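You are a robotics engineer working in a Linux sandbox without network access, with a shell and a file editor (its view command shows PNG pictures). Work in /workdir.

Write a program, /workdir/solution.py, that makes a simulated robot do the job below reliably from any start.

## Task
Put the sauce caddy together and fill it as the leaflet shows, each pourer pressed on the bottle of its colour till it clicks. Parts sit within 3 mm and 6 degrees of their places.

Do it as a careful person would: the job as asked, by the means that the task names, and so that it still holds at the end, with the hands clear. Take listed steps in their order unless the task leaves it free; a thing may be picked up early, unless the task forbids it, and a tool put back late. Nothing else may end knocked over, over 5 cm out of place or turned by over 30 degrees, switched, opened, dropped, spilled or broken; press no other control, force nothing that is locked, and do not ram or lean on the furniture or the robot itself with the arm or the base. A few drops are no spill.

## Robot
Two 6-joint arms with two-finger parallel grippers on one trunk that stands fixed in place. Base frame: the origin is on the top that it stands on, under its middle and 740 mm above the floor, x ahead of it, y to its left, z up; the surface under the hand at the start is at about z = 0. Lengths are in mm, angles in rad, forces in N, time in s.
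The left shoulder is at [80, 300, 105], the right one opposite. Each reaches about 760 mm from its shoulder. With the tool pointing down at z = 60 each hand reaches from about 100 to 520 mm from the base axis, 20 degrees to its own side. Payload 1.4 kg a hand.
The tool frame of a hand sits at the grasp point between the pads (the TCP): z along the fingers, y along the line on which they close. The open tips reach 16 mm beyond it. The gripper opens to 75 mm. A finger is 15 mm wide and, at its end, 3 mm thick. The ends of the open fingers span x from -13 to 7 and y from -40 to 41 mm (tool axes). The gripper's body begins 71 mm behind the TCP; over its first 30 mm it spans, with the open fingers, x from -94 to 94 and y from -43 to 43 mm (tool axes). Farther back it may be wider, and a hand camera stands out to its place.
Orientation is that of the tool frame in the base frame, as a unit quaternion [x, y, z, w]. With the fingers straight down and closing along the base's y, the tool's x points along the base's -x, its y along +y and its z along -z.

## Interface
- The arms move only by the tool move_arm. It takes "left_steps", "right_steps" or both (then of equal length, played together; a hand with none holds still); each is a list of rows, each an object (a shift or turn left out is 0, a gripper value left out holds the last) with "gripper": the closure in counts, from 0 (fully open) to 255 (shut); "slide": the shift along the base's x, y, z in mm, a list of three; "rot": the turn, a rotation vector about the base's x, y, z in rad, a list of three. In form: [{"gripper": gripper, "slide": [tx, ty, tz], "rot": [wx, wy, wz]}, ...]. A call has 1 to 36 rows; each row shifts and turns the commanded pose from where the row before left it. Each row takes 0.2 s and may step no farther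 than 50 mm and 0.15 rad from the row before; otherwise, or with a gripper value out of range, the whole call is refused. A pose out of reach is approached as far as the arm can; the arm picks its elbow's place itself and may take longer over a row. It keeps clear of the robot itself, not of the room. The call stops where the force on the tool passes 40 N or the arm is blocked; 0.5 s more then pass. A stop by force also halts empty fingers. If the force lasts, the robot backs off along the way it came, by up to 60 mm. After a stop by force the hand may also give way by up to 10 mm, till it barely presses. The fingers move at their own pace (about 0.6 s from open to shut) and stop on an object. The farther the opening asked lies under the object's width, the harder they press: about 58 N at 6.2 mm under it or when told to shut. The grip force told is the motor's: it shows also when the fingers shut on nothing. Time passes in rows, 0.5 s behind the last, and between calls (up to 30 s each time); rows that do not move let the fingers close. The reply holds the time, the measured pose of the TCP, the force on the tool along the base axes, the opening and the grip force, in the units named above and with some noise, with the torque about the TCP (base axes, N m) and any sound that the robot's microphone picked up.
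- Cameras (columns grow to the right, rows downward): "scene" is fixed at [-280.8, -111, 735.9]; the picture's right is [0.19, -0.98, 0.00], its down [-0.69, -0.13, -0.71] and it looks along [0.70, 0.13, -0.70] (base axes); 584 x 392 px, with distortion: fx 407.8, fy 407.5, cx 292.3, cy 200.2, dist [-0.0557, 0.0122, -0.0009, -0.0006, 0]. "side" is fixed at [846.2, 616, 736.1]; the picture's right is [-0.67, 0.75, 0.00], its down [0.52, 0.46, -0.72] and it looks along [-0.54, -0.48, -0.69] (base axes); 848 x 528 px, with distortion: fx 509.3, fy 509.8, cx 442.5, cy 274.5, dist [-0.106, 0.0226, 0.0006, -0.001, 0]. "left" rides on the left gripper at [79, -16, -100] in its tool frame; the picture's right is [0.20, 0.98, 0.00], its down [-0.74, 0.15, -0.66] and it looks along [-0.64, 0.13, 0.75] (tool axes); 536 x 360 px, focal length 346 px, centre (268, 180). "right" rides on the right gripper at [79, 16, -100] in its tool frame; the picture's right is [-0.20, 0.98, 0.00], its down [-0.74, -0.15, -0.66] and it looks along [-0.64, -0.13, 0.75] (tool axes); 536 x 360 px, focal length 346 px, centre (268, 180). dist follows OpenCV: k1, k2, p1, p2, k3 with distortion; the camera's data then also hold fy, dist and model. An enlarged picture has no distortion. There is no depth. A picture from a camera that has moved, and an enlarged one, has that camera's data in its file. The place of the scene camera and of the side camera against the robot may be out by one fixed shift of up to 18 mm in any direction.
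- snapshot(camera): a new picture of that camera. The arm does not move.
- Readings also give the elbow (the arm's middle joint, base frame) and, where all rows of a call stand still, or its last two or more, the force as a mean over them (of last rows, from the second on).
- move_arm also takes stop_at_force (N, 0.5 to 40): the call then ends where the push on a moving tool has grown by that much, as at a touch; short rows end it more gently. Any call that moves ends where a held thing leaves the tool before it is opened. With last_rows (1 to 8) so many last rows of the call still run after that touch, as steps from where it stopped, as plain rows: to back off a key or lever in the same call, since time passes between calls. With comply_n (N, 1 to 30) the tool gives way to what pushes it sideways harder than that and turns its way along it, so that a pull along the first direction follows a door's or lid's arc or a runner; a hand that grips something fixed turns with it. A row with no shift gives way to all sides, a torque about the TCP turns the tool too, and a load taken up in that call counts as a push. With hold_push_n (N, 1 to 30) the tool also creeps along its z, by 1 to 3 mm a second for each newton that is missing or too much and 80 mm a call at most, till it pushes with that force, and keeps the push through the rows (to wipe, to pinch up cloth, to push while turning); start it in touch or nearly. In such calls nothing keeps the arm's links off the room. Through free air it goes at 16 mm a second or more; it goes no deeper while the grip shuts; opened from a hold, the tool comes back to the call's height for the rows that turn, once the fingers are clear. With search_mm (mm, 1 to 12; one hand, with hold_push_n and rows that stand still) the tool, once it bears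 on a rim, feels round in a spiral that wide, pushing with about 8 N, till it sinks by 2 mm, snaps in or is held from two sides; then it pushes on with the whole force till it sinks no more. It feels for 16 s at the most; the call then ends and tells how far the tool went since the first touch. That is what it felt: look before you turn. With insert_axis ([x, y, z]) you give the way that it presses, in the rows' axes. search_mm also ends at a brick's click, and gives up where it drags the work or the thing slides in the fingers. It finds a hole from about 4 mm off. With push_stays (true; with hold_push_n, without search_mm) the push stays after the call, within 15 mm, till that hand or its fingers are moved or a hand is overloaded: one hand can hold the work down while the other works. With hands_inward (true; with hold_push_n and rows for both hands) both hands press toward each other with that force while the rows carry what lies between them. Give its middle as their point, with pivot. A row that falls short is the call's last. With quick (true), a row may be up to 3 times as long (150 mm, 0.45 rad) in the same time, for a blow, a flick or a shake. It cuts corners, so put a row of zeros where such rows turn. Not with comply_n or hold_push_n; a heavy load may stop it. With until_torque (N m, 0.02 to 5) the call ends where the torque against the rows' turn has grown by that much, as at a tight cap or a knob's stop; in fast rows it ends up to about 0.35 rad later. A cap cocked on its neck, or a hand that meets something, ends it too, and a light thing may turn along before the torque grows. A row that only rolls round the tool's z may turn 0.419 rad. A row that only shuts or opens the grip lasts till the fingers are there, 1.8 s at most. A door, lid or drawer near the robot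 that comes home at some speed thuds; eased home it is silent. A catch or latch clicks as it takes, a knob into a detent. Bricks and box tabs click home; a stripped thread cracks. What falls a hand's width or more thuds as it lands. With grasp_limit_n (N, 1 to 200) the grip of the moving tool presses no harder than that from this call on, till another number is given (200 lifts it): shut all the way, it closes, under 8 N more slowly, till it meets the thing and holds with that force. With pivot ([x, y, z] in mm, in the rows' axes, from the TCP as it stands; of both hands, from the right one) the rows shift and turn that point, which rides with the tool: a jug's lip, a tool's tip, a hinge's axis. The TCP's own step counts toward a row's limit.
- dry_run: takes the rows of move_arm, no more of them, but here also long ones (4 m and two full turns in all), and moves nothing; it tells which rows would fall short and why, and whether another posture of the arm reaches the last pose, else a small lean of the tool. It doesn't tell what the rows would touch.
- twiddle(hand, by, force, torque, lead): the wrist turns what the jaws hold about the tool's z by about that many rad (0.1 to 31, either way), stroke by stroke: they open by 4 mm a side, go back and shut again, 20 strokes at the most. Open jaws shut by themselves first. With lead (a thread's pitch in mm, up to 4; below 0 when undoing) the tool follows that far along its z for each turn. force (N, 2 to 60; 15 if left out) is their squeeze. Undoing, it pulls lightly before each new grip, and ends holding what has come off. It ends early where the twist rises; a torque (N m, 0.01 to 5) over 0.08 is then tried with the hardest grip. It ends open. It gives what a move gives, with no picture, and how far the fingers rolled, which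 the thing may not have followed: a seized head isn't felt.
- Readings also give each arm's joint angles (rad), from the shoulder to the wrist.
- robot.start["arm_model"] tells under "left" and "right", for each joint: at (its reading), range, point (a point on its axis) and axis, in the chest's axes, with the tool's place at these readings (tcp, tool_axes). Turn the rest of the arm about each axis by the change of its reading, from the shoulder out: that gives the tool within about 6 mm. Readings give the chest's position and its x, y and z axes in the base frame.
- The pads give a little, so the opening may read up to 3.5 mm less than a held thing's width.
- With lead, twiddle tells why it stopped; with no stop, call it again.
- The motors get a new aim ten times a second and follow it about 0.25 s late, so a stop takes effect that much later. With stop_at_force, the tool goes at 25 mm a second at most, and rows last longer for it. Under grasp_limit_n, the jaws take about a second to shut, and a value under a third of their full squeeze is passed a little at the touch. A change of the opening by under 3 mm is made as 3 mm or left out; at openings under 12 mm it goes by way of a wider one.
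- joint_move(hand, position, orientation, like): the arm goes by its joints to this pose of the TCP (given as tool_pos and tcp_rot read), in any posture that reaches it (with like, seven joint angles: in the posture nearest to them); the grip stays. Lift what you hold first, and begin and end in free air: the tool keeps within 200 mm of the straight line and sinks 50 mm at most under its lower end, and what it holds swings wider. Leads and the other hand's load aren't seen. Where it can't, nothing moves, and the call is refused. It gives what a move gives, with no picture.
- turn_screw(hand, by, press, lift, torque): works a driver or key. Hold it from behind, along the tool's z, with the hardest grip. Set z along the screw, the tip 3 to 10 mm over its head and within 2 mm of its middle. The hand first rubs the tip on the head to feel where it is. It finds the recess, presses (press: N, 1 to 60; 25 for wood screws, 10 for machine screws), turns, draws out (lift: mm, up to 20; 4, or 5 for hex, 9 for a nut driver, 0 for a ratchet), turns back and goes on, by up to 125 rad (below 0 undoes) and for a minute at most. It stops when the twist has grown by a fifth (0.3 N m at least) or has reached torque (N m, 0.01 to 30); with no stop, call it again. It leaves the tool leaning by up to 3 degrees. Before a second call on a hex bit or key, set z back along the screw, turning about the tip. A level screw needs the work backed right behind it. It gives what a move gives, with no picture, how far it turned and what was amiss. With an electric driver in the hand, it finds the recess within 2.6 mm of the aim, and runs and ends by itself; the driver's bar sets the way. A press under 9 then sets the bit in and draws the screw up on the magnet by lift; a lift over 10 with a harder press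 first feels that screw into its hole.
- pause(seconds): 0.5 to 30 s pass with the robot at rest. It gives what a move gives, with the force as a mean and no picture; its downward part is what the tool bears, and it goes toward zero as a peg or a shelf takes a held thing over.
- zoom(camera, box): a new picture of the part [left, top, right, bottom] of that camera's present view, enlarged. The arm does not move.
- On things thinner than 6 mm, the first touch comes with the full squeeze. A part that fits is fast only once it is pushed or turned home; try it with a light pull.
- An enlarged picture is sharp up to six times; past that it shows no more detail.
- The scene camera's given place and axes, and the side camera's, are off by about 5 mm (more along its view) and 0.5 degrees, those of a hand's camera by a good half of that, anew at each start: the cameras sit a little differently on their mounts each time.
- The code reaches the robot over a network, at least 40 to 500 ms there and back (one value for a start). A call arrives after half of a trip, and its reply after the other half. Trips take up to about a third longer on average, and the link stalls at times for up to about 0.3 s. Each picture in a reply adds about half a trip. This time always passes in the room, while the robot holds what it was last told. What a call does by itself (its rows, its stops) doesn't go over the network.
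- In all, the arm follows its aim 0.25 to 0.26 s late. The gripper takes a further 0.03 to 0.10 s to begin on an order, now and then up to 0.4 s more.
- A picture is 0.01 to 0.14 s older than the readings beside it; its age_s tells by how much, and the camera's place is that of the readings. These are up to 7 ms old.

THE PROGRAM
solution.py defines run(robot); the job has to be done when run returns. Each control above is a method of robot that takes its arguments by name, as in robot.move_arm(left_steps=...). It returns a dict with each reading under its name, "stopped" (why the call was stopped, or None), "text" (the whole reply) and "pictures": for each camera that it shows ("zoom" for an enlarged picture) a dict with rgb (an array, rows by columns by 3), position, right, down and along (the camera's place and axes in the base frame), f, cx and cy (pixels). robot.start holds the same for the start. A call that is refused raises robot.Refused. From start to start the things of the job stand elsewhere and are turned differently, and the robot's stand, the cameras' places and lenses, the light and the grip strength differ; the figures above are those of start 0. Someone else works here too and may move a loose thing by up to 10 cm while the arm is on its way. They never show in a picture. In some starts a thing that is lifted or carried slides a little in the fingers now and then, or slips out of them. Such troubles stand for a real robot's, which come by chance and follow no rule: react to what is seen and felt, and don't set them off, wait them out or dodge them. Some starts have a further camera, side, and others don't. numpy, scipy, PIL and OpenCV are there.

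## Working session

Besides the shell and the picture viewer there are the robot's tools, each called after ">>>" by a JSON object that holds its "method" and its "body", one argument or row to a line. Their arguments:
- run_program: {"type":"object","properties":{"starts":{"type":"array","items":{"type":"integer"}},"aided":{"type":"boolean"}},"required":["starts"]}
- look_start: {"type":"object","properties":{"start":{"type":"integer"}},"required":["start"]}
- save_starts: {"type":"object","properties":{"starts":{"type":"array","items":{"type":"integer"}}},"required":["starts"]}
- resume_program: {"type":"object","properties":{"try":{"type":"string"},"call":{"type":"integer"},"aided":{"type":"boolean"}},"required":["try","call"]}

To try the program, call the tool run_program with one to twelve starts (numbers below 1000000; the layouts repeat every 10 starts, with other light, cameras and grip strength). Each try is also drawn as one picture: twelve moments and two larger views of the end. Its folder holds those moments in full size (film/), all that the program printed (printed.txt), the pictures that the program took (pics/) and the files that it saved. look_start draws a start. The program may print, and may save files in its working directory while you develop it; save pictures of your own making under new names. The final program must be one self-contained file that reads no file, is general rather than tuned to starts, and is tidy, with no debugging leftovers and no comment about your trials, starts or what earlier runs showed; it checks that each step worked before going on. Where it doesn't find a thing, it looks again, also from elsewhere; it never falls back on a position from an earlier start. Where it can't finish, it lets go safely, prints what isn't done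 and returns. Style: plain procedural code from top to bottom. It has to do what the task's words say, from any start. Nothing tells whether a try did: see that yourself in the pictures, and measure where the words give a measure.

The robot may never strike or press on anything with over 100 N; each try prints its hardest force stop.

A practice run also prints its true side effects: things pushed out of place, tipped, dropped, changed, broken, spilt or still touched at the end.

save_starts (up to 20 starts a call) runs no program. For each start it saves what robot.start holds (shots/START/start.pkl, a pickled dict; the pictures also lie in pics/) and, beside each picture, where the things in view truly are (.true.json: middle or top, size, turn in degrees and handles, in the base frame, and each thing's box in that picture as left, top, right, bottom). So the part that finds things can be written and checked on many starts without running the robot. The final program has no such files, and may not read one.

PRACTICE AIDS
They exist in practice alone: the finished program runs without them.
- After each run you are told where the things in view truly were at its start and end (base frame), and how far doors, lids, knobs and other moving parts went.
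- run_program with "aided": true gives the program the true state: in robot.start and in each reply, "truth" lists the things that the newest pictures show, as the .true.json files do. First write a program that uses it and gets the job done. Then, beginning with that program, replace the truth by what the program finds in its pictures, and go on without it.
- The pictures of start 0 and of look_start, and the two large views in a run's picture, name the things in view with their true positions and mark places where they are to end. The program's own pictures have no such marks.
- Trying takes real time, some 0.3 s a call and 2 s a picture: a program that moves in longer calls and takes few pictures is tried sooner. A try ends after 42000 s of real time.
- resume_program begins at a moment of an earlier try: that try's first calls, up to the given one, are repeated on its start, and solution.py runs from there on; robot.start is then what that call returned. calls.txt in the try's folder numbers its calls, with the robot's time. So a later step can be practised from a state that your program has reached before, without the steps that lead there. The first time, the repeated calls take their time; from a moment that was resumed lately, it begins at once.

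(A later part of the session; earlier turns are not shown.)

>>> {"method": "run_program", "body": {
  "starts": [200,201,202,203,204,205,206,207,208,209,210,211]
}}

```text
start 200: the program ran to its end; ended at 897 s after 775 calls; force stops 0; side effects: none; picture: runs/031_start200/film.png
truly, at the start (base frame, mm): caddy middle [515.0, 100.0, 23.0], turned 48.0 degrees; divider middle [514.0, 443.0, 25.0], turned -157.0 degrees; divider middle [537.0, 388.0, 25.0], turned -157.0 degrees; handle board middle [560.0, 333.0, 80.0], turned -157.0 degrees; soy bottle middle [426.0, -61.0, 52.0], turned 59.0 degrees; vinegar bottle middle [196.0, -35.0, 52.0], turned 80.0 degrees; oil bottle middle [136.0, -142.0, 52.0], turned -58.0 degrees; chilli pot middle [23.0, 153.0, 39.0], turned -118.0 degrees; pepper shaker middle [165.0, 55.0, 39.0], turned -43.0 degrees; toothpick pot middle [301.0, 27.0, 35.0], turned -32.0 degrees; red pourer middle [290.0, 288.0, 15.0], turned -61.0 degrees; blue pourer middle [153.0, 206.0, 15.0], turned -45.0 degrees; yellow pourer middle [342.0, -16.0, 15.0], turned -40.0 degrees; divider holder middle [537.0, 388.0, 9.0], turned -157.0 degrees; leaflet middle [610.0, -106.0, 133.0], turned -135.0 degrees
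truly, at the end (base frame, mm): caddy middle [391.0, 184.0, 23.0], turned 27.0 degrees; divider middle [364.0, 172.0, 26.0], turned 117.0 degrees; divider middle [417.0, 198.0, 26.0], turned 117.0 degrees; handle board middle [390.0, 185.0, 81.0], turned -153.0 degrees; soy bottle middle [326.0, 184.0, 58.0], turned 87.0 degrees; vinegar bottle middle [379.0, 211.0, 58.0], turned 137.0 degrees; oil bottle middle [429.0, 238.0, 58.0], turned 11.0 degrees; chilli pot middle [351.0, 133.0, 45.0], turned -111.0 degrees; pepper shaker middle [404.0, 160.0, 45.0], turned -16.0 degrees; toothpick pot middle [457.0, 185.0, 41.0], turned -5.0 degrees; red pourer middle [326.0, 184.0, 112.0], turned -85.0 degrees; blue pourer middle [379.0, 211.0, 112.0], turned 11.0 degrees; yellow pourer middle [429.0, 238.0, 112.0], turned 36.0 degrees
The caddy is put together and filled.

start 201: the program ran to its end; ended at 1220 s after 859 calls; force stops 0; side effects: none; picture: runs/031_start201/film.png
truly, at the start (base frame, mm): caddy middle [453.0, -60.0, 23.0], turned 30.0 degrees; divider middle [747.0, -49.0, 25.0], turned 166.0 degrees; divider middle [732.0, -108.0, 25.0], turned 166.0 degrees; handle board middle [717.0, -166.0, 80.0], turned 166.0 degrees; soy bottle middle [89.0, -8.0, 52.0], turned -177.0 degrees; vinegar bottle middle [249.0, 49.0, 52.0], turned -118.0 degrees; oil bottle middle [201.0, -106.0, 52.0], turned -159.0 degrees; chilli pot middle [273.0, -204.0, 39.0], turned -128.0 degrees; pepper shaker middle [365.0, 96.0, 39.0], turned 12.0 degrees; toothpick pot middle [71.0, -101.0, 35.0], turned -26.0 degrees; red pourer middle [272.0, 159.0, 15.0], turned 152.0 degrees; blue pourer middle [544.0, 77.0, 15.0], turned 118.0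 degrees; yellow pourer middle [272.0, -36.0, 15.0], turned 123.0 degrees; leaflet middle [514.0, -360.0, 133.0], turned -178.0 degrees; divider holder middle [732.0, -108.0, 9.0], turned 166.0 degrees
truly, at the end (base frame, mm): caddy middle [373.0, -108.0, 23.0], turned 48.0 degrees; divider middle [353.0, -130.0, 26.0], turned 138.0 degrees; divider middle [392.0, -86.0, 26.0], turned 138.0 degrees; handle board middle [372.0, -108.0, 81.0], turned -132.0 degrees; soy bottle middle [312.0, -132.0, 58.0], turned -79.0 degrees; vinegar bottle middle [351.0, -88.0, 58.0], turned -170.0 degrees; oil bottle middle [390.0, -43.0, 58.0], turned -131.0 degrees; chilli pot middle [354.0, -171.0, 45.0], turned -130.0 degrees; pepper shaker middle [394.0, -127.0, 45.0], turned -117.0 degrees; toothpick pot middle [434.0, -83.0, 41.0], turned -88.0 degrees; red pourer middle [312.0, -132.0, 112.0], turned 90.0 degrees; blue pourer middle [351.0, -88.0, 112.0], turned 76.0 degrees; yellow pourer middle [390.0, -43.0, 112.0], turned 100.0 degrees
The caddy is put together and filled.

start 202: the program ran to its end; ended at 1083 s after 736 calls; force stops 0; side effects: none; picture: runs/031_start202/film.png
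truly, at the start (base frame, mm): caddy middle [334.0, 119.0, 23.0], turned 121.0 degrees; divider middle [508.0, 488.0, 25.0], turned -153.0 degrees; divider middle [535.0, 435.0, 25.0], turned -153.0 degrees; handle board middle [562.0, 381.0, 80.0], turned -153.0 degrees; soy bottle middle [436.0, 13.0, 52.0], turned 124.0 degrees; vinegar bottle middle [53.0, -70.0, 52.0], turned -40.0 degrees; oil bottle middle [455.0, 277.0, 52.0], turned 172.0 degrees; chilli pot middle [246.0, 28.0, 39.0], turned 139.0 degrees; pepper shaker middle [178.0, -92.0, 39.0], turned 116.0 degrees; toothpick pot middle [255.0, 328.0, 35.0], turned 64.0 degrees; red pourer middle [158.0, -10.0, 15.0], turned -81.0 degrees; blue pourer middle [348.0, 323.0, 15.0], turned 151.0 degrees; yellow pourer middle [351.0, -93.0, 15.0], turned 53.0 degrees; leaflet middle [567.0, -70.0, 133.0], turned -137.0 degrees; divider holder middle [535.0, 435.0, 9.0], turned -153.0 degrees
truly, at the end (base frame, mm): caddy middle [335.0, 119.0, 23.0], turned 121.0 degrees; divider middle [350.0, 94.0, 26.0], turned -149.0 degrees; divider middle [319.0, 144.0, 26.0], turned -149.0 degrees; handle board middle [335.0, 119.0, 81.0], turned 121.0 degrees; soy bottle middle [340.0, 53.0, 58.0], turned 125.0 degrees; vinegar bottle middle [310.0, 103.0, 58.0], turned -168.0 degrees; oil bottle middle [279.0, 153.0, 58.0], turned 133.0 degrees; chilli pot middle [390.0, 83.0, 45.0], turned -179.0 degrees; pepper shaker middle [360.0, 134.0, 45.0], turned -125.0 degrees; toothpick pot middle [329.0, 183.0, 41.0], turned 55.0 degrees; red pourer middle [340.0, 53.0, 112.0], turned -30.0 degrees; blue pourer middle [310.0, 103.0, 112.0], turned 93.0 degrees; yellow pourer middle [279.0, 153.0, 112.0], turned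 93.0 degrees
The caddy is put together and filled.

start 203: the program ran to its end; ended at 1350 s after 1270 calls; force stops 0; side effects: none; picture: runs/031_start203/film.png
truly, at the start (base frame, mm): caddy middle [437.0, 26.0, 23.0], turned -89.0 degrees; divider middle [715.0, 93.0, 25.0], turned 166.0 degrees; divider middle [701.0, 34.0, 25.0], turned 166.0 degrees; handle board middle [686.0, -24.0, 80.0], turned 166.0 degrees; soy bottle middle [306.0, -21.0, 52.0], turned 30.0 degrees; vinegar bottle middle [316.0, 73.0, 52.0], turned 111.0 degrees; oil bottle middle [211.0, -113.0, 52.0], turned -89.0 degrees; chilli pot middle [384.0, 201.0, 39.0], turned -35.0 degrees; pepper shaker middle [232.0, 119.0, 39.0], turned -113.0 degrees; toothpick pot middle [21.0, -151.0, 35.0], turned -124.0 degrees; red pourer middle [1.0, 92.0, 15.0], turned -65.0 degrees; blue pourer middle [160.0, 131.0, 15.0], turned 91.0 degrees; yellow pourer middle [185.0, 4.0, 15.0], turned -152.0 degrees; leaflet middle [354.0, -351.0, 133.0], turned -174.0 degrees; divider holder middle [701.0, 34.0, 9.0], turned 166.0 degrees
truly, at the end (base frame, mm): caddy middle [378.0, -151.0, 23.0], turned 179.0 degrees; divider middle [407.0, -152.0, 26.0], turned 89.0 degrees; divider middle [348.0, -151.0, 26.0], turned 89.0 degrees; handle board middle [378.0, -152.0, 81.0], turned 179.0 degrees; soy bottle middle [438.0, -182.0, 58.0], turned -10.0 degrees; vinegar bottle middle [378.0, -180.0, 58.0], turned 62.0 degrees; oil bottle middle [320.0, -180.0, 58.0], turned -120.0 degrees; chilli pot middle [438.0, -124.0, 45.0], turned -116.0 degrees; pepper shaker middle [380.0, -123.0, 45.0], turned -174.0 degrees; toothpick pot middle [320.0, -121.0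, 41.0], turned -144.0 degrees; red pourer middle [438.0, -182.0, 112.0], turned -176.0 degrees; blue pourer middle [378.0, -180.0, 112.0], turned 171.0 degrees; yellow pourer middle [320.0, -180.0, 112.0], turned 166.0 degrees; leaflet middle [354.0, -351.0, 133.0], turned -174.0 degrees
The caddy is put together and filled.

start 204: the program ran to its end; ended at 1116 s after 984 calls; force stops 0; side effects: none; picture: runs/031_start204/film.png
truly, at the start (base frame, mm): caddy middle [404.0, -106.0, 23.0], turned 50.0 degrees; divider middle [637.0, 119.0, 25.0], turned 176.0 degrees; divider middle [633.0, 59.0, 25.0], turned 176.0 degrees; handle board middle [629.0, -1.0, 80.0], turned 176.0 degrees; soy bottle middle [28.0, 104.0, 52.0], turned -68.0 degrees; vinegar bottle middle [242.0, -210.0, 52.0], turned -19.0 degrees; oil bottle middle [213.0, -121.0, 52.0], turned -84.0 degrees; chilli pot middle [190.0, 15.0, 39.0], turned 32.0 degrees; pepper shaker middle [46.0, -101.0, 39.0], turned -23.0 degrees; toothpick pot middle [347.0, 115.0, 35.0], turned -76.0 degrees; red pourer middle [258.0, 86.0, 15.0], turned -36.0 degrees; blue pourer middle [179.0, 78.0, 15.0], turned -166.0 degrees; yellow pourer middle [489.0, 119.0, 15.0], turned 116.0 degrees; leaflet middle [521.0, -377.0, 133.0], turned -176.0 degrees; divider holder middle [633.0, 59.0, 9.0], turned 176.0 degrees
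truly, at the end (base frame, mm): caddy middle [311.0, -86.0, 23.0], turned 62.0 degrees; divider middle [297.0, -111.0, 26.0], turned 152.0 degrees; divider middle [324.0, -60.0, 26.0], turned 152.0 degrees; handle board middle [310.0, -86.0, 81.0], turned 62.0 degrees; soy bottle middle [256.0, -124.0, 58.0], turned 104.0 degrees; vinegar bottle middle [285.0, -71.0, 58.0], turned -8.0 degrees; oil bottle middle [313.0, -20.0, 58.0], turned -62.0 degrees; chilli pot middle [310.0, -151.0, 45.0], turned -66.0 degrees; pepper shaker middle [337.0, -97.0, 45.0], turned -91.0 degrees; toothpick pot middle [364.0, -47.0, 41.0], turned -94.0 degrees; red pourer middle [256.0, -124.0, 112.0], turned -64.0 degrees; blue pourer middle [285.0, -71.0, 112.0], turned 176.0 degrees; yellow pourer middle [313.0, -20.0, 112.0], turned 88.0 degrees
The caddy is put together and filled.

start 205: the program ran to its end; ended at 1315 s after 912 calls; force stops 0; side effects: none; picture: runs/031_start205/film.png
truly, at the start (base frame, mm): caddy middle [428.0, 27.0, 23.0], turned -177.0 degrees; divider middle [640.0, 167.0, 25.0], turned -158.0 degrees; divider middle [662.0, 112.0, 25.0], turned -158.0 degrees; handle board middle [685.0, 56.0, 80.0], turned -158.0 degrees; soy bottle middle [289.0, -153.0, 52.0], turned -91.0 degrees; vinegar bottle middle [190.0, -256.0, 52.0], turned 95.0 degrees; oil bottle middle [201.0, -113.0, 52.0], turned 130.0 degrees; chilli pot middle [235.0, 41.0, 39.0], turned -162.0 degrees; pepper shaker middle [88.0, 87.0, 39.0], turned -136.0 degrees; toothpick pot middle [283.0, -57.0, 35.0], turned -60.0 degrees; red pourer middle [316.0, 301.0, 15.0], turned 126.0 degrees; blue pourer middle [410.0, 210.0, 15.0], turned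 -11.0 degrees; yellow pourer middle [204.0, -50.0, 15.0], turned 98.0 degrees; leaflet middle [567.0, -286.0, 133.0], turned -172.0 degrees; divider holder middle [662.0, 112.0, 9.0], turned -158.0 degrees
truly, at the end (base frame, mm): caddy middle [433.0, 27.0, 23.0], turned -177.0 degrees; divider middle [462.0, 28.0, 26.0], turned 93.0 degrees; divider middle [404.0, 25.0, 26.0], turned 93.0 degrees; handle board middle [434.0, 27.0, 81.0], turned -177.0 degrees; soy bottle middle [491.0, 0.0, 58.0], turned -97.0 degrees; vinegar bottle middle [435.0, -2.0, 58.0], turned 98.0 degrees; oil bottle middle [377.0, -6.0, 58.0], turned 154.0 degrees; chilli pot middle [491.0, 58.0, 45.0], turned -128.0 degrees; pepper shaker middle [432.0, 55.0, 45.0], turned -83.0 degrees; toothpick pot middle [374.0, 54.0, 41.0], turned -56.0 degrees; red pourer middle [491.0, 0.0, 112.0], turned 149.0 degrees; blue pourer middle [435.0, -2.0, 112.0], turned 33.0 degrees; yellow pourer middle [377.0, -6.0, 112.0], turned 81.0 degrees
The caddy is put together and filled.

start 206: the program ran to its end; ended at 919 s after 687 calls; force stops 0; side effects: none; picture: runs/031_start206/film.png
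truly, at the start (base frame, mm): caddy middle [455.0, 135.0, 23.0], turned 41.0 degrees; divider middle [491.0, 481.0, 25.0], turned -146.0 degrees; divider middle [525.0, 431.0, 25.0], turned -146.0 degrees; handle board middle [558.0, 381.0, 80.0], turned -146.0 degrees; soy bottle middle [146.0, 165.0, 52.0], turned -23.0 degrees; vinegar bottle middle [348.0, -230.0, 52.0], turned 59.0 degrees; oil bottle middle [172.0, -4.0, 52.0], turned 85.0 degrees; chilli pot middle [211.0, 58.0, 39.0], turned 53.0 degrees; pepper shaker middle [380.0, 323.0, 39.0], turned 126.0 degrees; toothpick pot middle [455.0, -185.0, 35.0], turned 93.0 degrees; red pourer middle [66.0, 147.0, 15.0], turned -40.0 degrees; blue pourer middle [345.0, 28.0, 15.0], turned -77.0 degrees; yellow pourer middle [420.0, -123.0, 15.0], turned 139.0 degrees; divider holder middle [525.0, 431.0, 9.0], turned -146.0 degrees; leaflet middle [689.0, -2.0, 133.0], turned -143.0 degrees
truly, at the end (base frame, mm): caddy middle [354.0, 197.0, 23.0], turned -39.0 degrees; divider middle [332.0, 216.0, 26.0], turned -129.0 degrees; divider middle [377.0, 179.0, 26.0], turned -129.0 degrees; handle board middle [355.0, 198.0, 81.0], turned 142.0 degrees; soy bottle middle [327.0, 257.0, 58.0], turned 50.0 degrees; vinegar bottle middle [372.0, 221.0, 58.0], turned 77.0 degrees; oil bottle middle [418.0, 184.0, 58.0], turned 156.0 degrees; chilli pot middle [290.0, 211.0, 45.0], turned 95.0 degrees; pepper shaker middle [337.0, 174.0, 45.0], turned 58.0 degrees; toothpick pot middle [382.0, 138.0, 41.0], turned 144.0 degrees; red pourer middle [327.0, 257.0, 112.0], turned 52.0 degrees; blue pourer middle [372.0, 221.0, 112.0], turned -36.0 degrees; yellow pourer middle [418.0, 184.0, 112.0], turned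 -159.0 degrees
The caddy is put together and filled.

start 207: the program ran to its end; ended at 1324 s after 1186 calls; force stops 0; side effects: none; picture: runs/031_start207/film.png
truly, at the start (base frame, mm): caddy middle [401.0, -17.0, 23.0], turned 173.0 degrees; divider middle [725.0, 81.0, 25.0], turned 173.0 degrees; divider middle [717.0, 22.0, 25.0], turned 173.0 degrees; handle board middle [710.0, -38.0, 80.0], turned 173.0 degrees; soy bottle middle [575.0, -59.0, 52.0], turned -152.0 degrees; vinegar bottle middle [-64.0, -125.0, 52.0], turned -42.0 degrees; oil bottle middle [348.0, 111.0, 52.0], turned 15.0 degrees; chilli pot middle [181.0, -169.0, 39.0], turned -90.0 degrees; pepper shaker middle [117.0, -83.0, 39.0], turned -52.0 degrees; toothpick pot middle [204.0, 13.0, 35.0], turned -160.0 degrees; red pourer middle [53.0, 99.0, 15.0], turned 154.0 degrees; blue pourer middle [371.0, -143.0, 15.0], turned -154.0 degrees; yellow pourer middle [357.0, 223.0, 15.0], turned -7.0 degrees; leaflet middle [428.0, -352.0, 133.0], turned 178.0 degrees; divider holder middle [717.0, 22.0, 9.0], turned 173.0 degrees; steamer lid middle [900.0, -353.0, 89.0], turned 174.0 degrees
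truly, at the end (base frame, mm): caddy middle [400.0, -16.0, 23.0], turned 173.0 degrees; divider middle [429.0, -20.0, 26.0], turned 83.0 degrees; divider middle [371.0, -13.0, 26.0], turned 83.0 degrees; handle board middle [400.0, -17.0, 81.0], turned 173.0 degrees; soy bottle middle [455.0, -54.0, 58.0], turned -89.0 degrees; vinegar bottle middle [397.0, -45.0, 58.0], turned -160.0 degrees; oil bottle middle [337.0, -38.0, 58.0], turned -12.0 degrees; chilli pot middle [462.0, 6.0, 45.0], turned -48.0 degrees; pepper shaker middle [403.0, 13.0, 45.0], turned -9.0 degrees; toothpick pot middle [345.0, 19.0, 41.0], turned -168.0 degrees; red pourer middle [455.0, -54.0, 112.0], turned 86.0 degrees; blue pourer middle [397.0, -45.0, 112.0], turned -151.0 degrees; yellow pourer middle [337.0, -38.0, 112.0], turned -53.0 degrees; leaflet middle [428.0, -352.0, 133.0], turned 178.0 degrees
The caddy is put together and filled.

start 208: the program ran to its end; ended at 1031 s after 660 calls; force stops 0; side effects: none; picture: runs/031_start208/film.png
truly, at the start (base frame, mm): caddy middle [293.0, 331.0, 23.0], turned -14.0 degrees; divider middle [566.0, 444.0, 25.0], turned -139.0 degrees; divider middle [605.0, 399.0, 25.0], turned -139.0 degrees; handle board middle [645.0, 354.0, 80.0], turned -139.0 degrees; soy bottle middle [185.0, -228.0, 52.0], turned 48.0 degrees; vinegar bottle middle [400.0, -38.0, 52.0], turned -152.0 degrees; oil bottle middle [390.0, 84.0, 52.0], turned -141.0 degrees; chilli pot middle [241.0, 0.0, 39.0], turned 52.0 degrees; pepper shaker middle [446.0, 29.0, 39.0], turned 134.0 degrees; toothpick pot middle [470.0, 131.0, 35.0], turned -105.0 degrees; red pourer middle [170.0, 98.0, 15.0], turned -116.0 degrees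; blue pourer middle [345.0, -130.0, 15.0], turned 115.0 degrees; yellow pourer middle [268.0, 137.0, 15.0], turned 103.0 degrees; divider holder middle [605.0, 399.0, 9.0], turned -139.0 degrees; leaflet middle [584.0, -125.0, 133.0], turned -136.0 degrees
truly, at the end (base frame, mm): caddy middle [294.0, 331.0, 23.0], turned -14.0 degrees; divider middle [266.0, 339.0, 26.0], turned -104.0 degrees; divider middle [323.0, 325.0, 26.0], turned -104.0 degrees; handle board middle [295.0, 331.0, 81.0], turned 166.0 degrees; soy bottle middle [246.0, 374.0, 58.0], turned 74.0 degrees; vinegar bottle middle [302.0, 359.0, 58.0], turned -82.0 degrees; oil bottle middle [357.0, 345.0, 58.0], turned -75.0 degrees; chilli pot middle [230.0, 319.0, 45.0], turned 98.0 degrees; pepper shaker middle [286.0, 304.0, 45.0], turned 113.0 degrees; toothpick pot middle [343.0, 288.0, 41.0], turned -69.0 degrees; red pourer middle [246.0, 374.0, 112.0], turned -30.0 degrees; blue pourer middle [302.0, 359.0, 112.0], turned -119.0 degrees; yellow pourer middle [357.0, 345.0, 112.0], turned 149.0 degrees
The caddy is put together and filled.

start 209: the program ran to its end; ended at 908 s after 738 calls; force stops 0; side effects: none; picture: runs/031_start209/film.png
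truly, at the start (base frame, mm): caddy middle [360.0, 129.0, 23.0], turned -56.0 degrees; divider middle [573.0, -75.0, 25.0], turned 172.0 degrees; divider middle [564.0, -134.0, 25.0], turned 172.0 degrees; handle board middle [556.0, -194.0, 80.0], turned 172.0 degrees; soy bottle middle [247.0, -195.0, 52.0], turned -156.0 degrees; vinegar bottle middle [65.0, -136.0, 52.0], turned -40.0 degrees; oil bottle middle [261.0, -118.0, 52.0], turned 24.0 degrees; chilli pot middle [-17.0, -217.0, 39.0], turned -143.0 degrees; pepper shaker middle [161.0, -56.0, 39.0], turned -10.0 degrees; toothpick pot middle [359.0, -107.0, 35.0], turned 80.0 degrees; red pourer middle [190.0, 109.0, 15.0], turned 178.0 degrees; blue pourer middle [143.0, 215.0, 15.0], turned -14.0 degrees; yellow pourer middle [294.0, -56.0, 15.0], turned 6.0 degrees; leaflet middle [352.0, -403.0, 133.0], turned 177.0 degrees; divider holder middle [564.0, -134.0, 9.0], turned 172.0 degrees
truly, at the end (base frame, mm): caddy middle [295.0, 96.0, 23.0], turned -84.0 degrees; divider middle [292.0, 125.0, 26.0], turned -174.0 degrees; divider middle [298.0, 67.0, 26.0], turned -174.0 degrees; handle board middle [295.0, 95.0, 81.0], turned -84.0 degrees; soy bottle middle [319.0, 158.0, 58.0], turned 171.0 degrees; vinegar bottle middle [324.0, 99.0, 58.0], turned 46.0 degrees; oil bottle middle [330.0, 41.0, 58.0], turned 30.0 degrees; chilli pot middle [261.0, 151.0, 45.0], turned -67.0 degrees; pepper shaker middle [265.0, 93.0, 45.0], turned 17.0 degrees; toothpick pot middle [273.0, 34.0, 41.0], turned 106.0 degrees; red pourer middle [319.0, 158.0, 112.0], turned -46.0 degrees; blue pourer middle [324.0, 99.0, 112.0], turned -17.0 degrees; yellow pourer middle [330.0, 41.0, 112.0], turned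 23.0 degrees; leaflet middle [352.0, -403.0, 133.0], turned 177.0 degrees
The caddy is put together and filled.

start 210: the program ran to its end; ended at 1009 s after 817 calls; force stops 0; side effects: none; picture: runs/031_start210/film.png
truly, at the start (base frame, mm): caddy middle [515.0, 100.0, 23.0], turned 48.0 degrees; divider middle [514.0, 443.0, 25.0], turned -157.0 degrees; divider middle [537.0, 388.0, 25.0], turned -157.0 degrees; handle board middle [560.0, 333.0, 80.0], turned -157.0 degrees; soy bottle middle [426.0, -61.0, 52.0], turned 59.0 degrees; vinegar bottle middle [196.0, -35.0, 52.0], turned 80.0 degrees; oil bottle middle [136.0, -142.0, 52.0], turned -58.0 degrees; chilli pot middle [23.0, 153.0, 39.0], turned -118.0 degrees; pepper shaker middle [165.0, 55.0, 39.0], turned -43.0 degrees; toothpick pot middle [301.0, 27.0, 35.0], turned -32.0 degrees; red pourer middle [290.0, 288.0, 15.0], turned -61.0 degrees; blue pourer middle [153.0, 206.0, 15.0], turned -45.0 degrees; yellow pourer middle [342.0, -16.0, 15.0], turned -40.0 degrees; divider holder middle [537.0, 388.0, 9.0], turned -157.0 degrees; leaflet middle [610.0, -106.0, 133.0], turned -135.0 degrees
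truly, at the end (base frame, mm): caddy middle [338.0, 190.0, 23.0], turned 15.0 degrees; divider middle [310.0, 183.0, 26.0], turned 105.0 degrees; divider middle [367.0, 198.0, 26.0], turned 105.0 degrees; handle board middle [339.0, 191.0, 81.0], turned -165.0 degrees; soy bottle middle [274.0, 204.0, 58.0], turned 73.0 degrees; vinegar bottle middle [330.0, 220.0, 58.0], turned 124.0 degrees; oil bottle middle [388.0, 233.0, 58.0], turned -2.0 degrees; chilli pot middle [289.0, 147.0, 45.0], turned -64.0 degrees; pepper shaker middle [345.0, 162.0, 45.0], turned -18.0 degrees; toothpick pot middle [403.0, 176.0, 41.0], turned -7.0 degrees; red pourer middle [274.0, 204.0, 112.0], turned -146.0 degrees; blue pourer middle [330.0, 220.0, 112.0], turned 159.0 degrees; yellow pourer middle [388.0, 233.0, 112.0], turned 6.0 degrees
The caddy is put together and filled.

start 211: the program ran to its end; ended at 1032 s after 881 calls; force stops 0; side effects: none; picture: runs/031_start211/film.png
truly, at the start (base frame, mm): caddy middle [453.0, -60.0, 23.0], turned 30.0 degrees; divider middle [747.0, -49.0, 25.0], turned 166.0 degrees; divider middle [732.0, -108.0, 25.0], turned 166.0 degrees; handle board middle [717.0, -166.0, 80.0], turned 166.0 degrees; soy bottle middle [89.0, -8.0, 52.0], turned -177.0 degrees; vinegar bottle middle [249.0, 49.0, 52.0], turned -118.0 degrees; oil bottle middle [201.0, -106.0, 52.0], turned -159.0 degrees; chilli pot middle [273.0, -204.0, 39.0], turned -128.0 degrees; pepper shaker middle [365.0, 96.0, 39.0], turned 12.0 degrees; toothpick pot middle [71.0, -101.0, 35.0], turned -26.0 degrees; red pourer middle [272.0, 159.0, 15.0], turned 152.0 degrees; blue pourer middle [544.0, 77.0, 15.0], turned 118.0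 degrees; yellow pourer middle [272.0, -36.0, 15.0], turned 123.0 degrees; leaflet middle [514.0, -360.0, 133.0], turned -178.0 degrees; divider holder middle [732.0, -108.0, 9.0], turned 166.0 degrees
truly, at the end (base frame, mm): caddy middle [331.0, -63.0, 23.0], turned 3.0 degrees; divider middle [302.0, -64.0, 26.0], turned -87.0 degrees; divider middle [360.0, -61.0, 26.0], turned -87.0 degrees; handle board middle [332.0, -62.0, 81.0], turned -177.0 degrees; soy bottle middle [270.0, -37.0, 58.0], turned 116.0 degrees; vinegar bottle middle [330.0, -33.0, 58.0], turned -115.0 degrees; oil bottle middle [387.0, -30.0, 58.0], turned -124.0 degrees; chilli pot middle [274.0, -96.0, 45.0], turned -104.0 degrees; pepper shaker middle [332.0, -92.0, 45.0], turned 126.0 degrees; toothpick pot middle [391.0, -90.0, 41.0], turned -72.0 degrees; red pourer middle [270.0, -37.0, 112.0], turned 125.0 degrees; blue pourer middle [330.0, -33.0, 112.0], turned 91.0 degrees; yellow pourer middle [387.0, -30.0, 112.0], turned 137.0 degrees
The caddy is put together and filled.
```

```bash
cd /workdir; md5sum solution.py solution_031.py; ls runs | grep 031; ls runs/031_start200; cat > /tmp/m031.py <<'EOF'
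import numpy as np
T="""200: 391,184,27 | 364,172 | 417,198 | 390,185 | 326,184 | 379,211 | 429,238 | 351,133 | 404,160 | 457,185
201: 373,-108,48 | 353,-130 | 392,-86 | 372,-108 | 312,-132 | 351,-88 | 390,-43 | 354,-171 | 394,-127 | 434,-83
202: 335,119,121 | 350,94 | 319,144 | 335,119 | 340,53 | 310,103 | 279,153 | 390,83 | 360,134 | 329,183
203: 378,-151,179 | 407,-152 | 348,-151 | 378,-152 | 438,-182 | 378,-180 | 320,-180 | 438,-124 | 380,-123 | 320,-121
204: 311,-86,62 | 297,-111 | 324,-60 | 310,-86 | 256,-124 | 285,-71 | 313,-20 | 310,-151 | 337,-97 | 364,-47
205: 433,27,-177 | 462,28 | 404,25 | 434,27 | 491,0 | 435,-2 | 377,-6 | 491,58 | 432,55 | 374,54
206: 354,197,-39 | 332,216 | 377,179 | 355,198 | 327,257 | 372,221 | 418,184 | 290,211 | 337,174 | 382,138
207: 400,-16,173 | 429,-20 | 371,-13 | 400,-17 | 455,-54 | 397,-45 | 337,-38 | 462,6 | 403,13 | 345,19
208: 294,331,-14 | 266,339 | 323,325 | 295,331 | 246,374 | 302,359 | 357,345 | 230,319 | 286,304 | 343,288
209: 295,96,-84 | 292,125 | 298,67 | 295,95 | 319,158 | 324,99 | 330,41 | 261,151 | 265,93 | 273,34
210: 338,190,15 | 310,183 | 367,198 | 339,191 | 274,204 | 330,220 | 388,233 | 289,147 | 345,162 | 403,176
211: 331,-63,3 | 302,-64 | 360,-61 | 332,-62 | 270,-37 | 330,-33 | 387,-30 | 274,-96 | 332,-92 | 391,-90"""
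names="div1 div2 handle soy vinegar oil chilli pepper tooth".split()
places=np.array([(-29.5,0),(29.5,0),(0,0),(-59,29.5),(0,29.5),(59,29.5),(-59,-29.5),(0,-29.5),(59,-29.5)],float)
for l in T.splitlines():
    s,r=l.split(':'); p=[np.array(list(map(float,x.split(',')))) for x in r.split('|')]
    c=p[0][:2]; a=np.radians(p[0][2]); R=np.array([[np.cos(a),-np.sin(a)],[np.sin(a),np.cos(a)]])
    P=np.array(p[1:]); 
    L=(P-c)@R-np.array([0,.5])
    d=np.linalg.norm(L-places,axis=1)
    # frame from boards too (rounding averaged)
    c2=(c+R@np.array([0,.5])+P[0]+P[1]+P[2])/4
    L2=(P-c2)@R; d2=np.linalg.norm(L2-places,axis=1)
    print(s,' '.join(f'{n}:{x:.1f}' for n,x in zip(names,d)),'| max %.1f  / %.1f'%(d.max(),d2.max()))
EOF
python3 /tmp/m031.py
```

```text
a6841ae79c35bf5bcd092856b812c4d9  solution.py
a6841ae79c35bf5bcd092856b812c4d9  solution_031.py
031_start200
031_start201
031_start202
031_start203
031_start204
031_start205
031_start206
031_start207
031_start208
031_start209
031_start210
031_start211
calls.txt
film
film.png
pics
printed.txt
solution.py
200 div1:1.1 div2:0.2 handle:1.0 soy:1.2 vinegar:1.6 oil:1.1 chilli:1.7 pepper:1.8 tooth:0.3 | max 1.8  / 2.0
201 div1:0.4 div2:0.4 handle:0.7 soy:0.8 vinegar:0.3 oil:1.1 chilli:1.1 pepper:0.7 tooth:0.6 | max 1.1  / 1.3
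202 div1:0.6 div2:0.4 handle:0.5 soy:0.3 vinegar:0.9 oil:1.1 chilli:0.4 pepper:0.2 tooth:1.6 | max 1.6  / 1.8
203 div1:0.5 div2:0.5 handle:0.5 soy:1.5 vinegar:1.1 oil:1.5 chilli:1.1 pepper:1.8 tooth:0.5 | max 1.8  / 1.9
204 div1:0.9 div2:0.5 handle:0.6 soy:0.8 vinegar:1.0 oil:0.8 chilli:1.3 pepper:2.6 tooth:0.6 | max 2.6  / 2.6
205 div1:0.5 div2:0.4 handle:1.1 soy:2.5 vinegar:1.1 oil:1.3 chilli:1.2 pepper:1.1 tooth:1.8 | max 2.5  / 2.7
206 div1:0.6 div2:0.3 handle:0.9 soy:0.4 vinegar:1.1 oil:1.1 chilli:0.6 pepper:1.3 tooth:0.8 | max 1.3  / 1.2
207 div1:0.2 div2:0.4 handle:0.5 soy:1.0 vinegar:1.0 oil:1.0 chilli:0.4 pepper:0.6 tooth:1.0 | max 1.0  / 1.1
208 div1:0.6 div2:0.7 handle:1.0 soy:2.0 vinegar:1.3 oil:1.7 chilli:1.9 pepper:1.5 tooth:1.4 | max 2.0  / 2.1
209 div1:0.6 div2:0.6 handle:1.2 soy:0.4 vinegar:0.8 oil:1.1 chilli:1.2 pepper:1.2 tooth:0.7 | max 1.2  / 1.4
210 div1:0.6 div2:0.6 handle:1.2 soy:0.8 vinegar:1.0 oil:1.5 chilli:0.6 pepper:0.5 tooth:1.4 | max 1.5  / 1.4
211 div1:0.5 div2:0.4 handle:1.1 soy:1.0 vinegar:0.6 oil:1.3 chilli:1.0 pepper:0.5 tooth:1.2 | max 1.3  / 1.6
```

```bash
cd /workdir; for s in runs/031_start2*; do echo "== $s $(wc -l < $s/calls.txt) calls"; cat $s/printed.txt; grep -ciE "left the tool|thud" $s/calls.txt; done; head -30 runs/031_start203/calls.txt | cut -c1-220
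```

```text
== runs/031_start200 775 calls
The caddy is put together and filled.
0
== runs/031_start201 859 calls
The caddy is put together and filled.
0
== runs/031_start202 736 calls
The caddy is put together and filled.
0
== runs/031_start203 1270 calls
The caddy is put together and filled.
0
== runs/031_start204 984 calls
The caddy is put together and filled.
0
== runs/031_start205 912 calls
The caddy is put together and filled.
0
== runs/031_start206 687 calls
The caddy is put together and filled.
0
== runs/031_start207 1186 calls
The caddy is put together and filled.
0
== runs/031_start208 660 calls
The caddy is put together and filled.
0
== runs/031_start209 738 calls
The caddy is put together and filled.
0
== runs/031_start210 817 calls
The caddy is put together and filled.
0
== runs/031_start211 881 calls
The caddy is put together and filled.
0
1 1.5 s move_arm
2 5.0 s move_arm
3 6.3 s move_arm
4 9.5 s move_arm
5 9.6 s zoom
6 9.7 s zoom
7 11.3 s zoom
8 11.4 s zoom
9 13.8 s zoom
10 13.9 s zoom
11 15.3 s zoom
12 15.4 s zoom
13 15.5 s zoom
14 15.6 s zoom
15 18.9 s move_arm
16 19.0 s snapshot
17 21.8 s move_arm
18 21.8 s snapshot
19 24.8 s move_arm
20 24.8 s snapshot
21 27.2 s move_arm
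22 27.2 s snapshot
23 29.9 s move_arm
24 30.0 s snapshot
25 32.6 s move_arm
26 32.7 s snapshot
27 34.9 s move_arm
28 34.9 s snapshot
29 37.5 s move_arm
30 37.6 s snapshot
```

View /workdir/runs/031_start203/film.png

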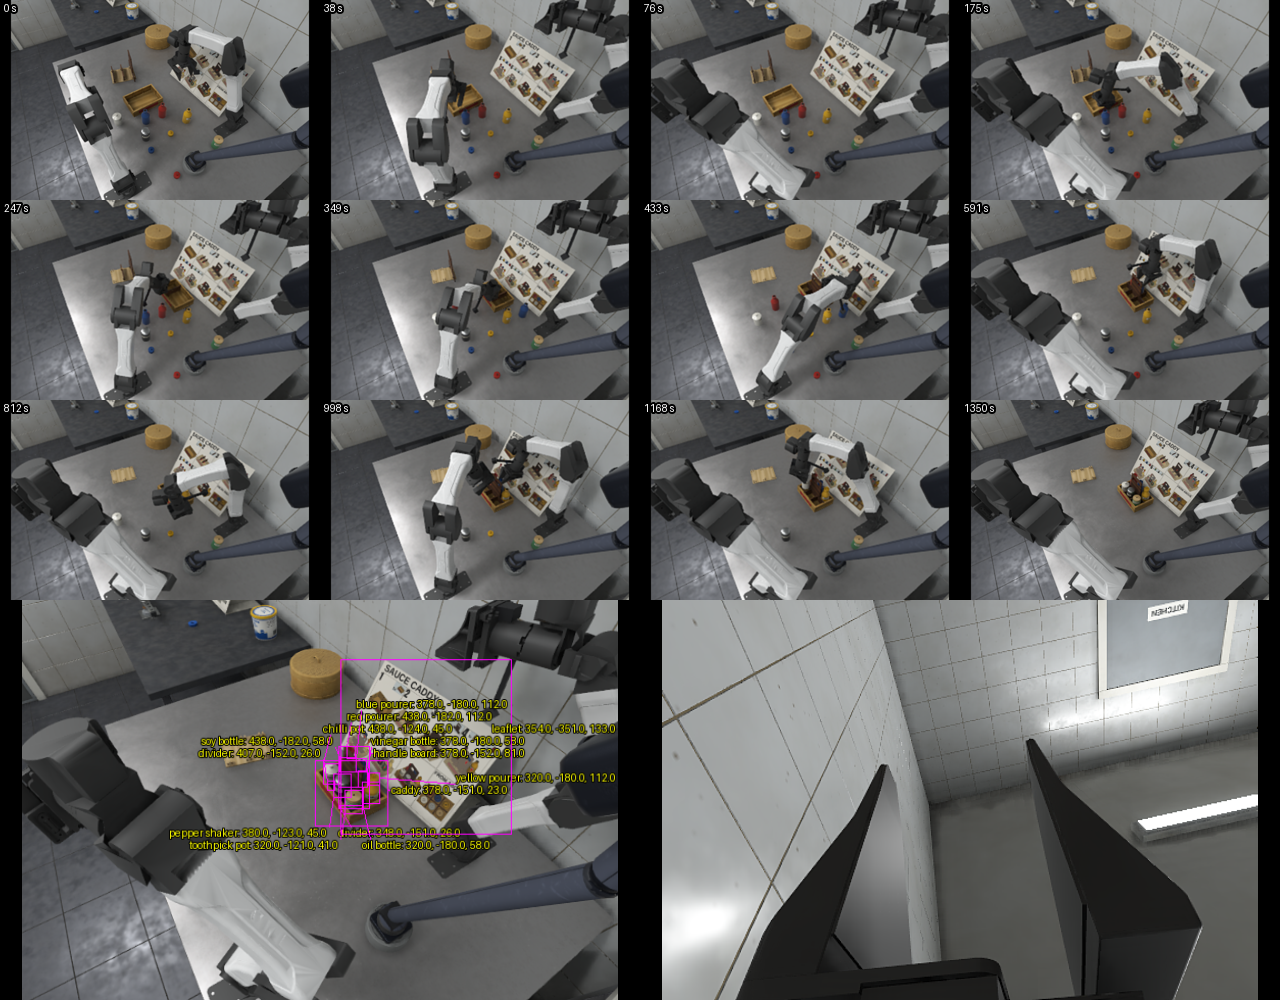

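```bash
cd /workdir; ls runs/031_start203/film; python3 -c "
from PIL import Image
import glob
print(Image.open('runs/031_start203/film.png').size)
for f in sorted(glob.glob('runs/031_start203/film/*')): print(f, Image.open(f).size if f.endswith('png') or f.endswith('jpg') else '')
"; ls runs/031_start203/pics | wc -l; ls runs/031_start203/pics | tail -20
```

```text
00_0s.png
01_38s.png
02_76s.png
03_175s.png
04_247s.png
05_349s.png
06_433s.png
07_591s.png
08_812s.png
09_998s.png
10_1168s.png
11_1350s.png
(1280, 1000)
runs/031_start203/film/00_0s.png (640, 400)
runs/031_start203/film/01_38s.png (640, 400)
runs/031_start203/film/02_76s.png (640, 400)
runs/031_start203/film/03_175s.png (640, 400)
runs/031_start203/film/04_247s.png (640, 400)
runs/031_start203/film/05_349s.png (640, 400)
runs/031_start203/film/06_433s.png (640, 400)
runs/031_start203/film/07_591s.png (640, 400)
runs/031_start203/film/08_812s.png (640, 400)
runs/031_start203/film/09_998s.png (640, 400)
runs/031_start203/film/10_1168s.png (640, 400)
runs/031_start203/film/11_1350s.png (640, 400)
814
964_zoom.json
964_zoom.png
965_left.json
965_left.png
972_right.json
972_right.png
973_zoom.json
973_zoom.png
974_zoom.json
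974_zoom.png
975_left.json
975_left.png
982_right.json
982_right.png
983_zoom.json
983_zoom.png
984_zoom.json
984_zoom.png
985_left.json
985_left.png
```

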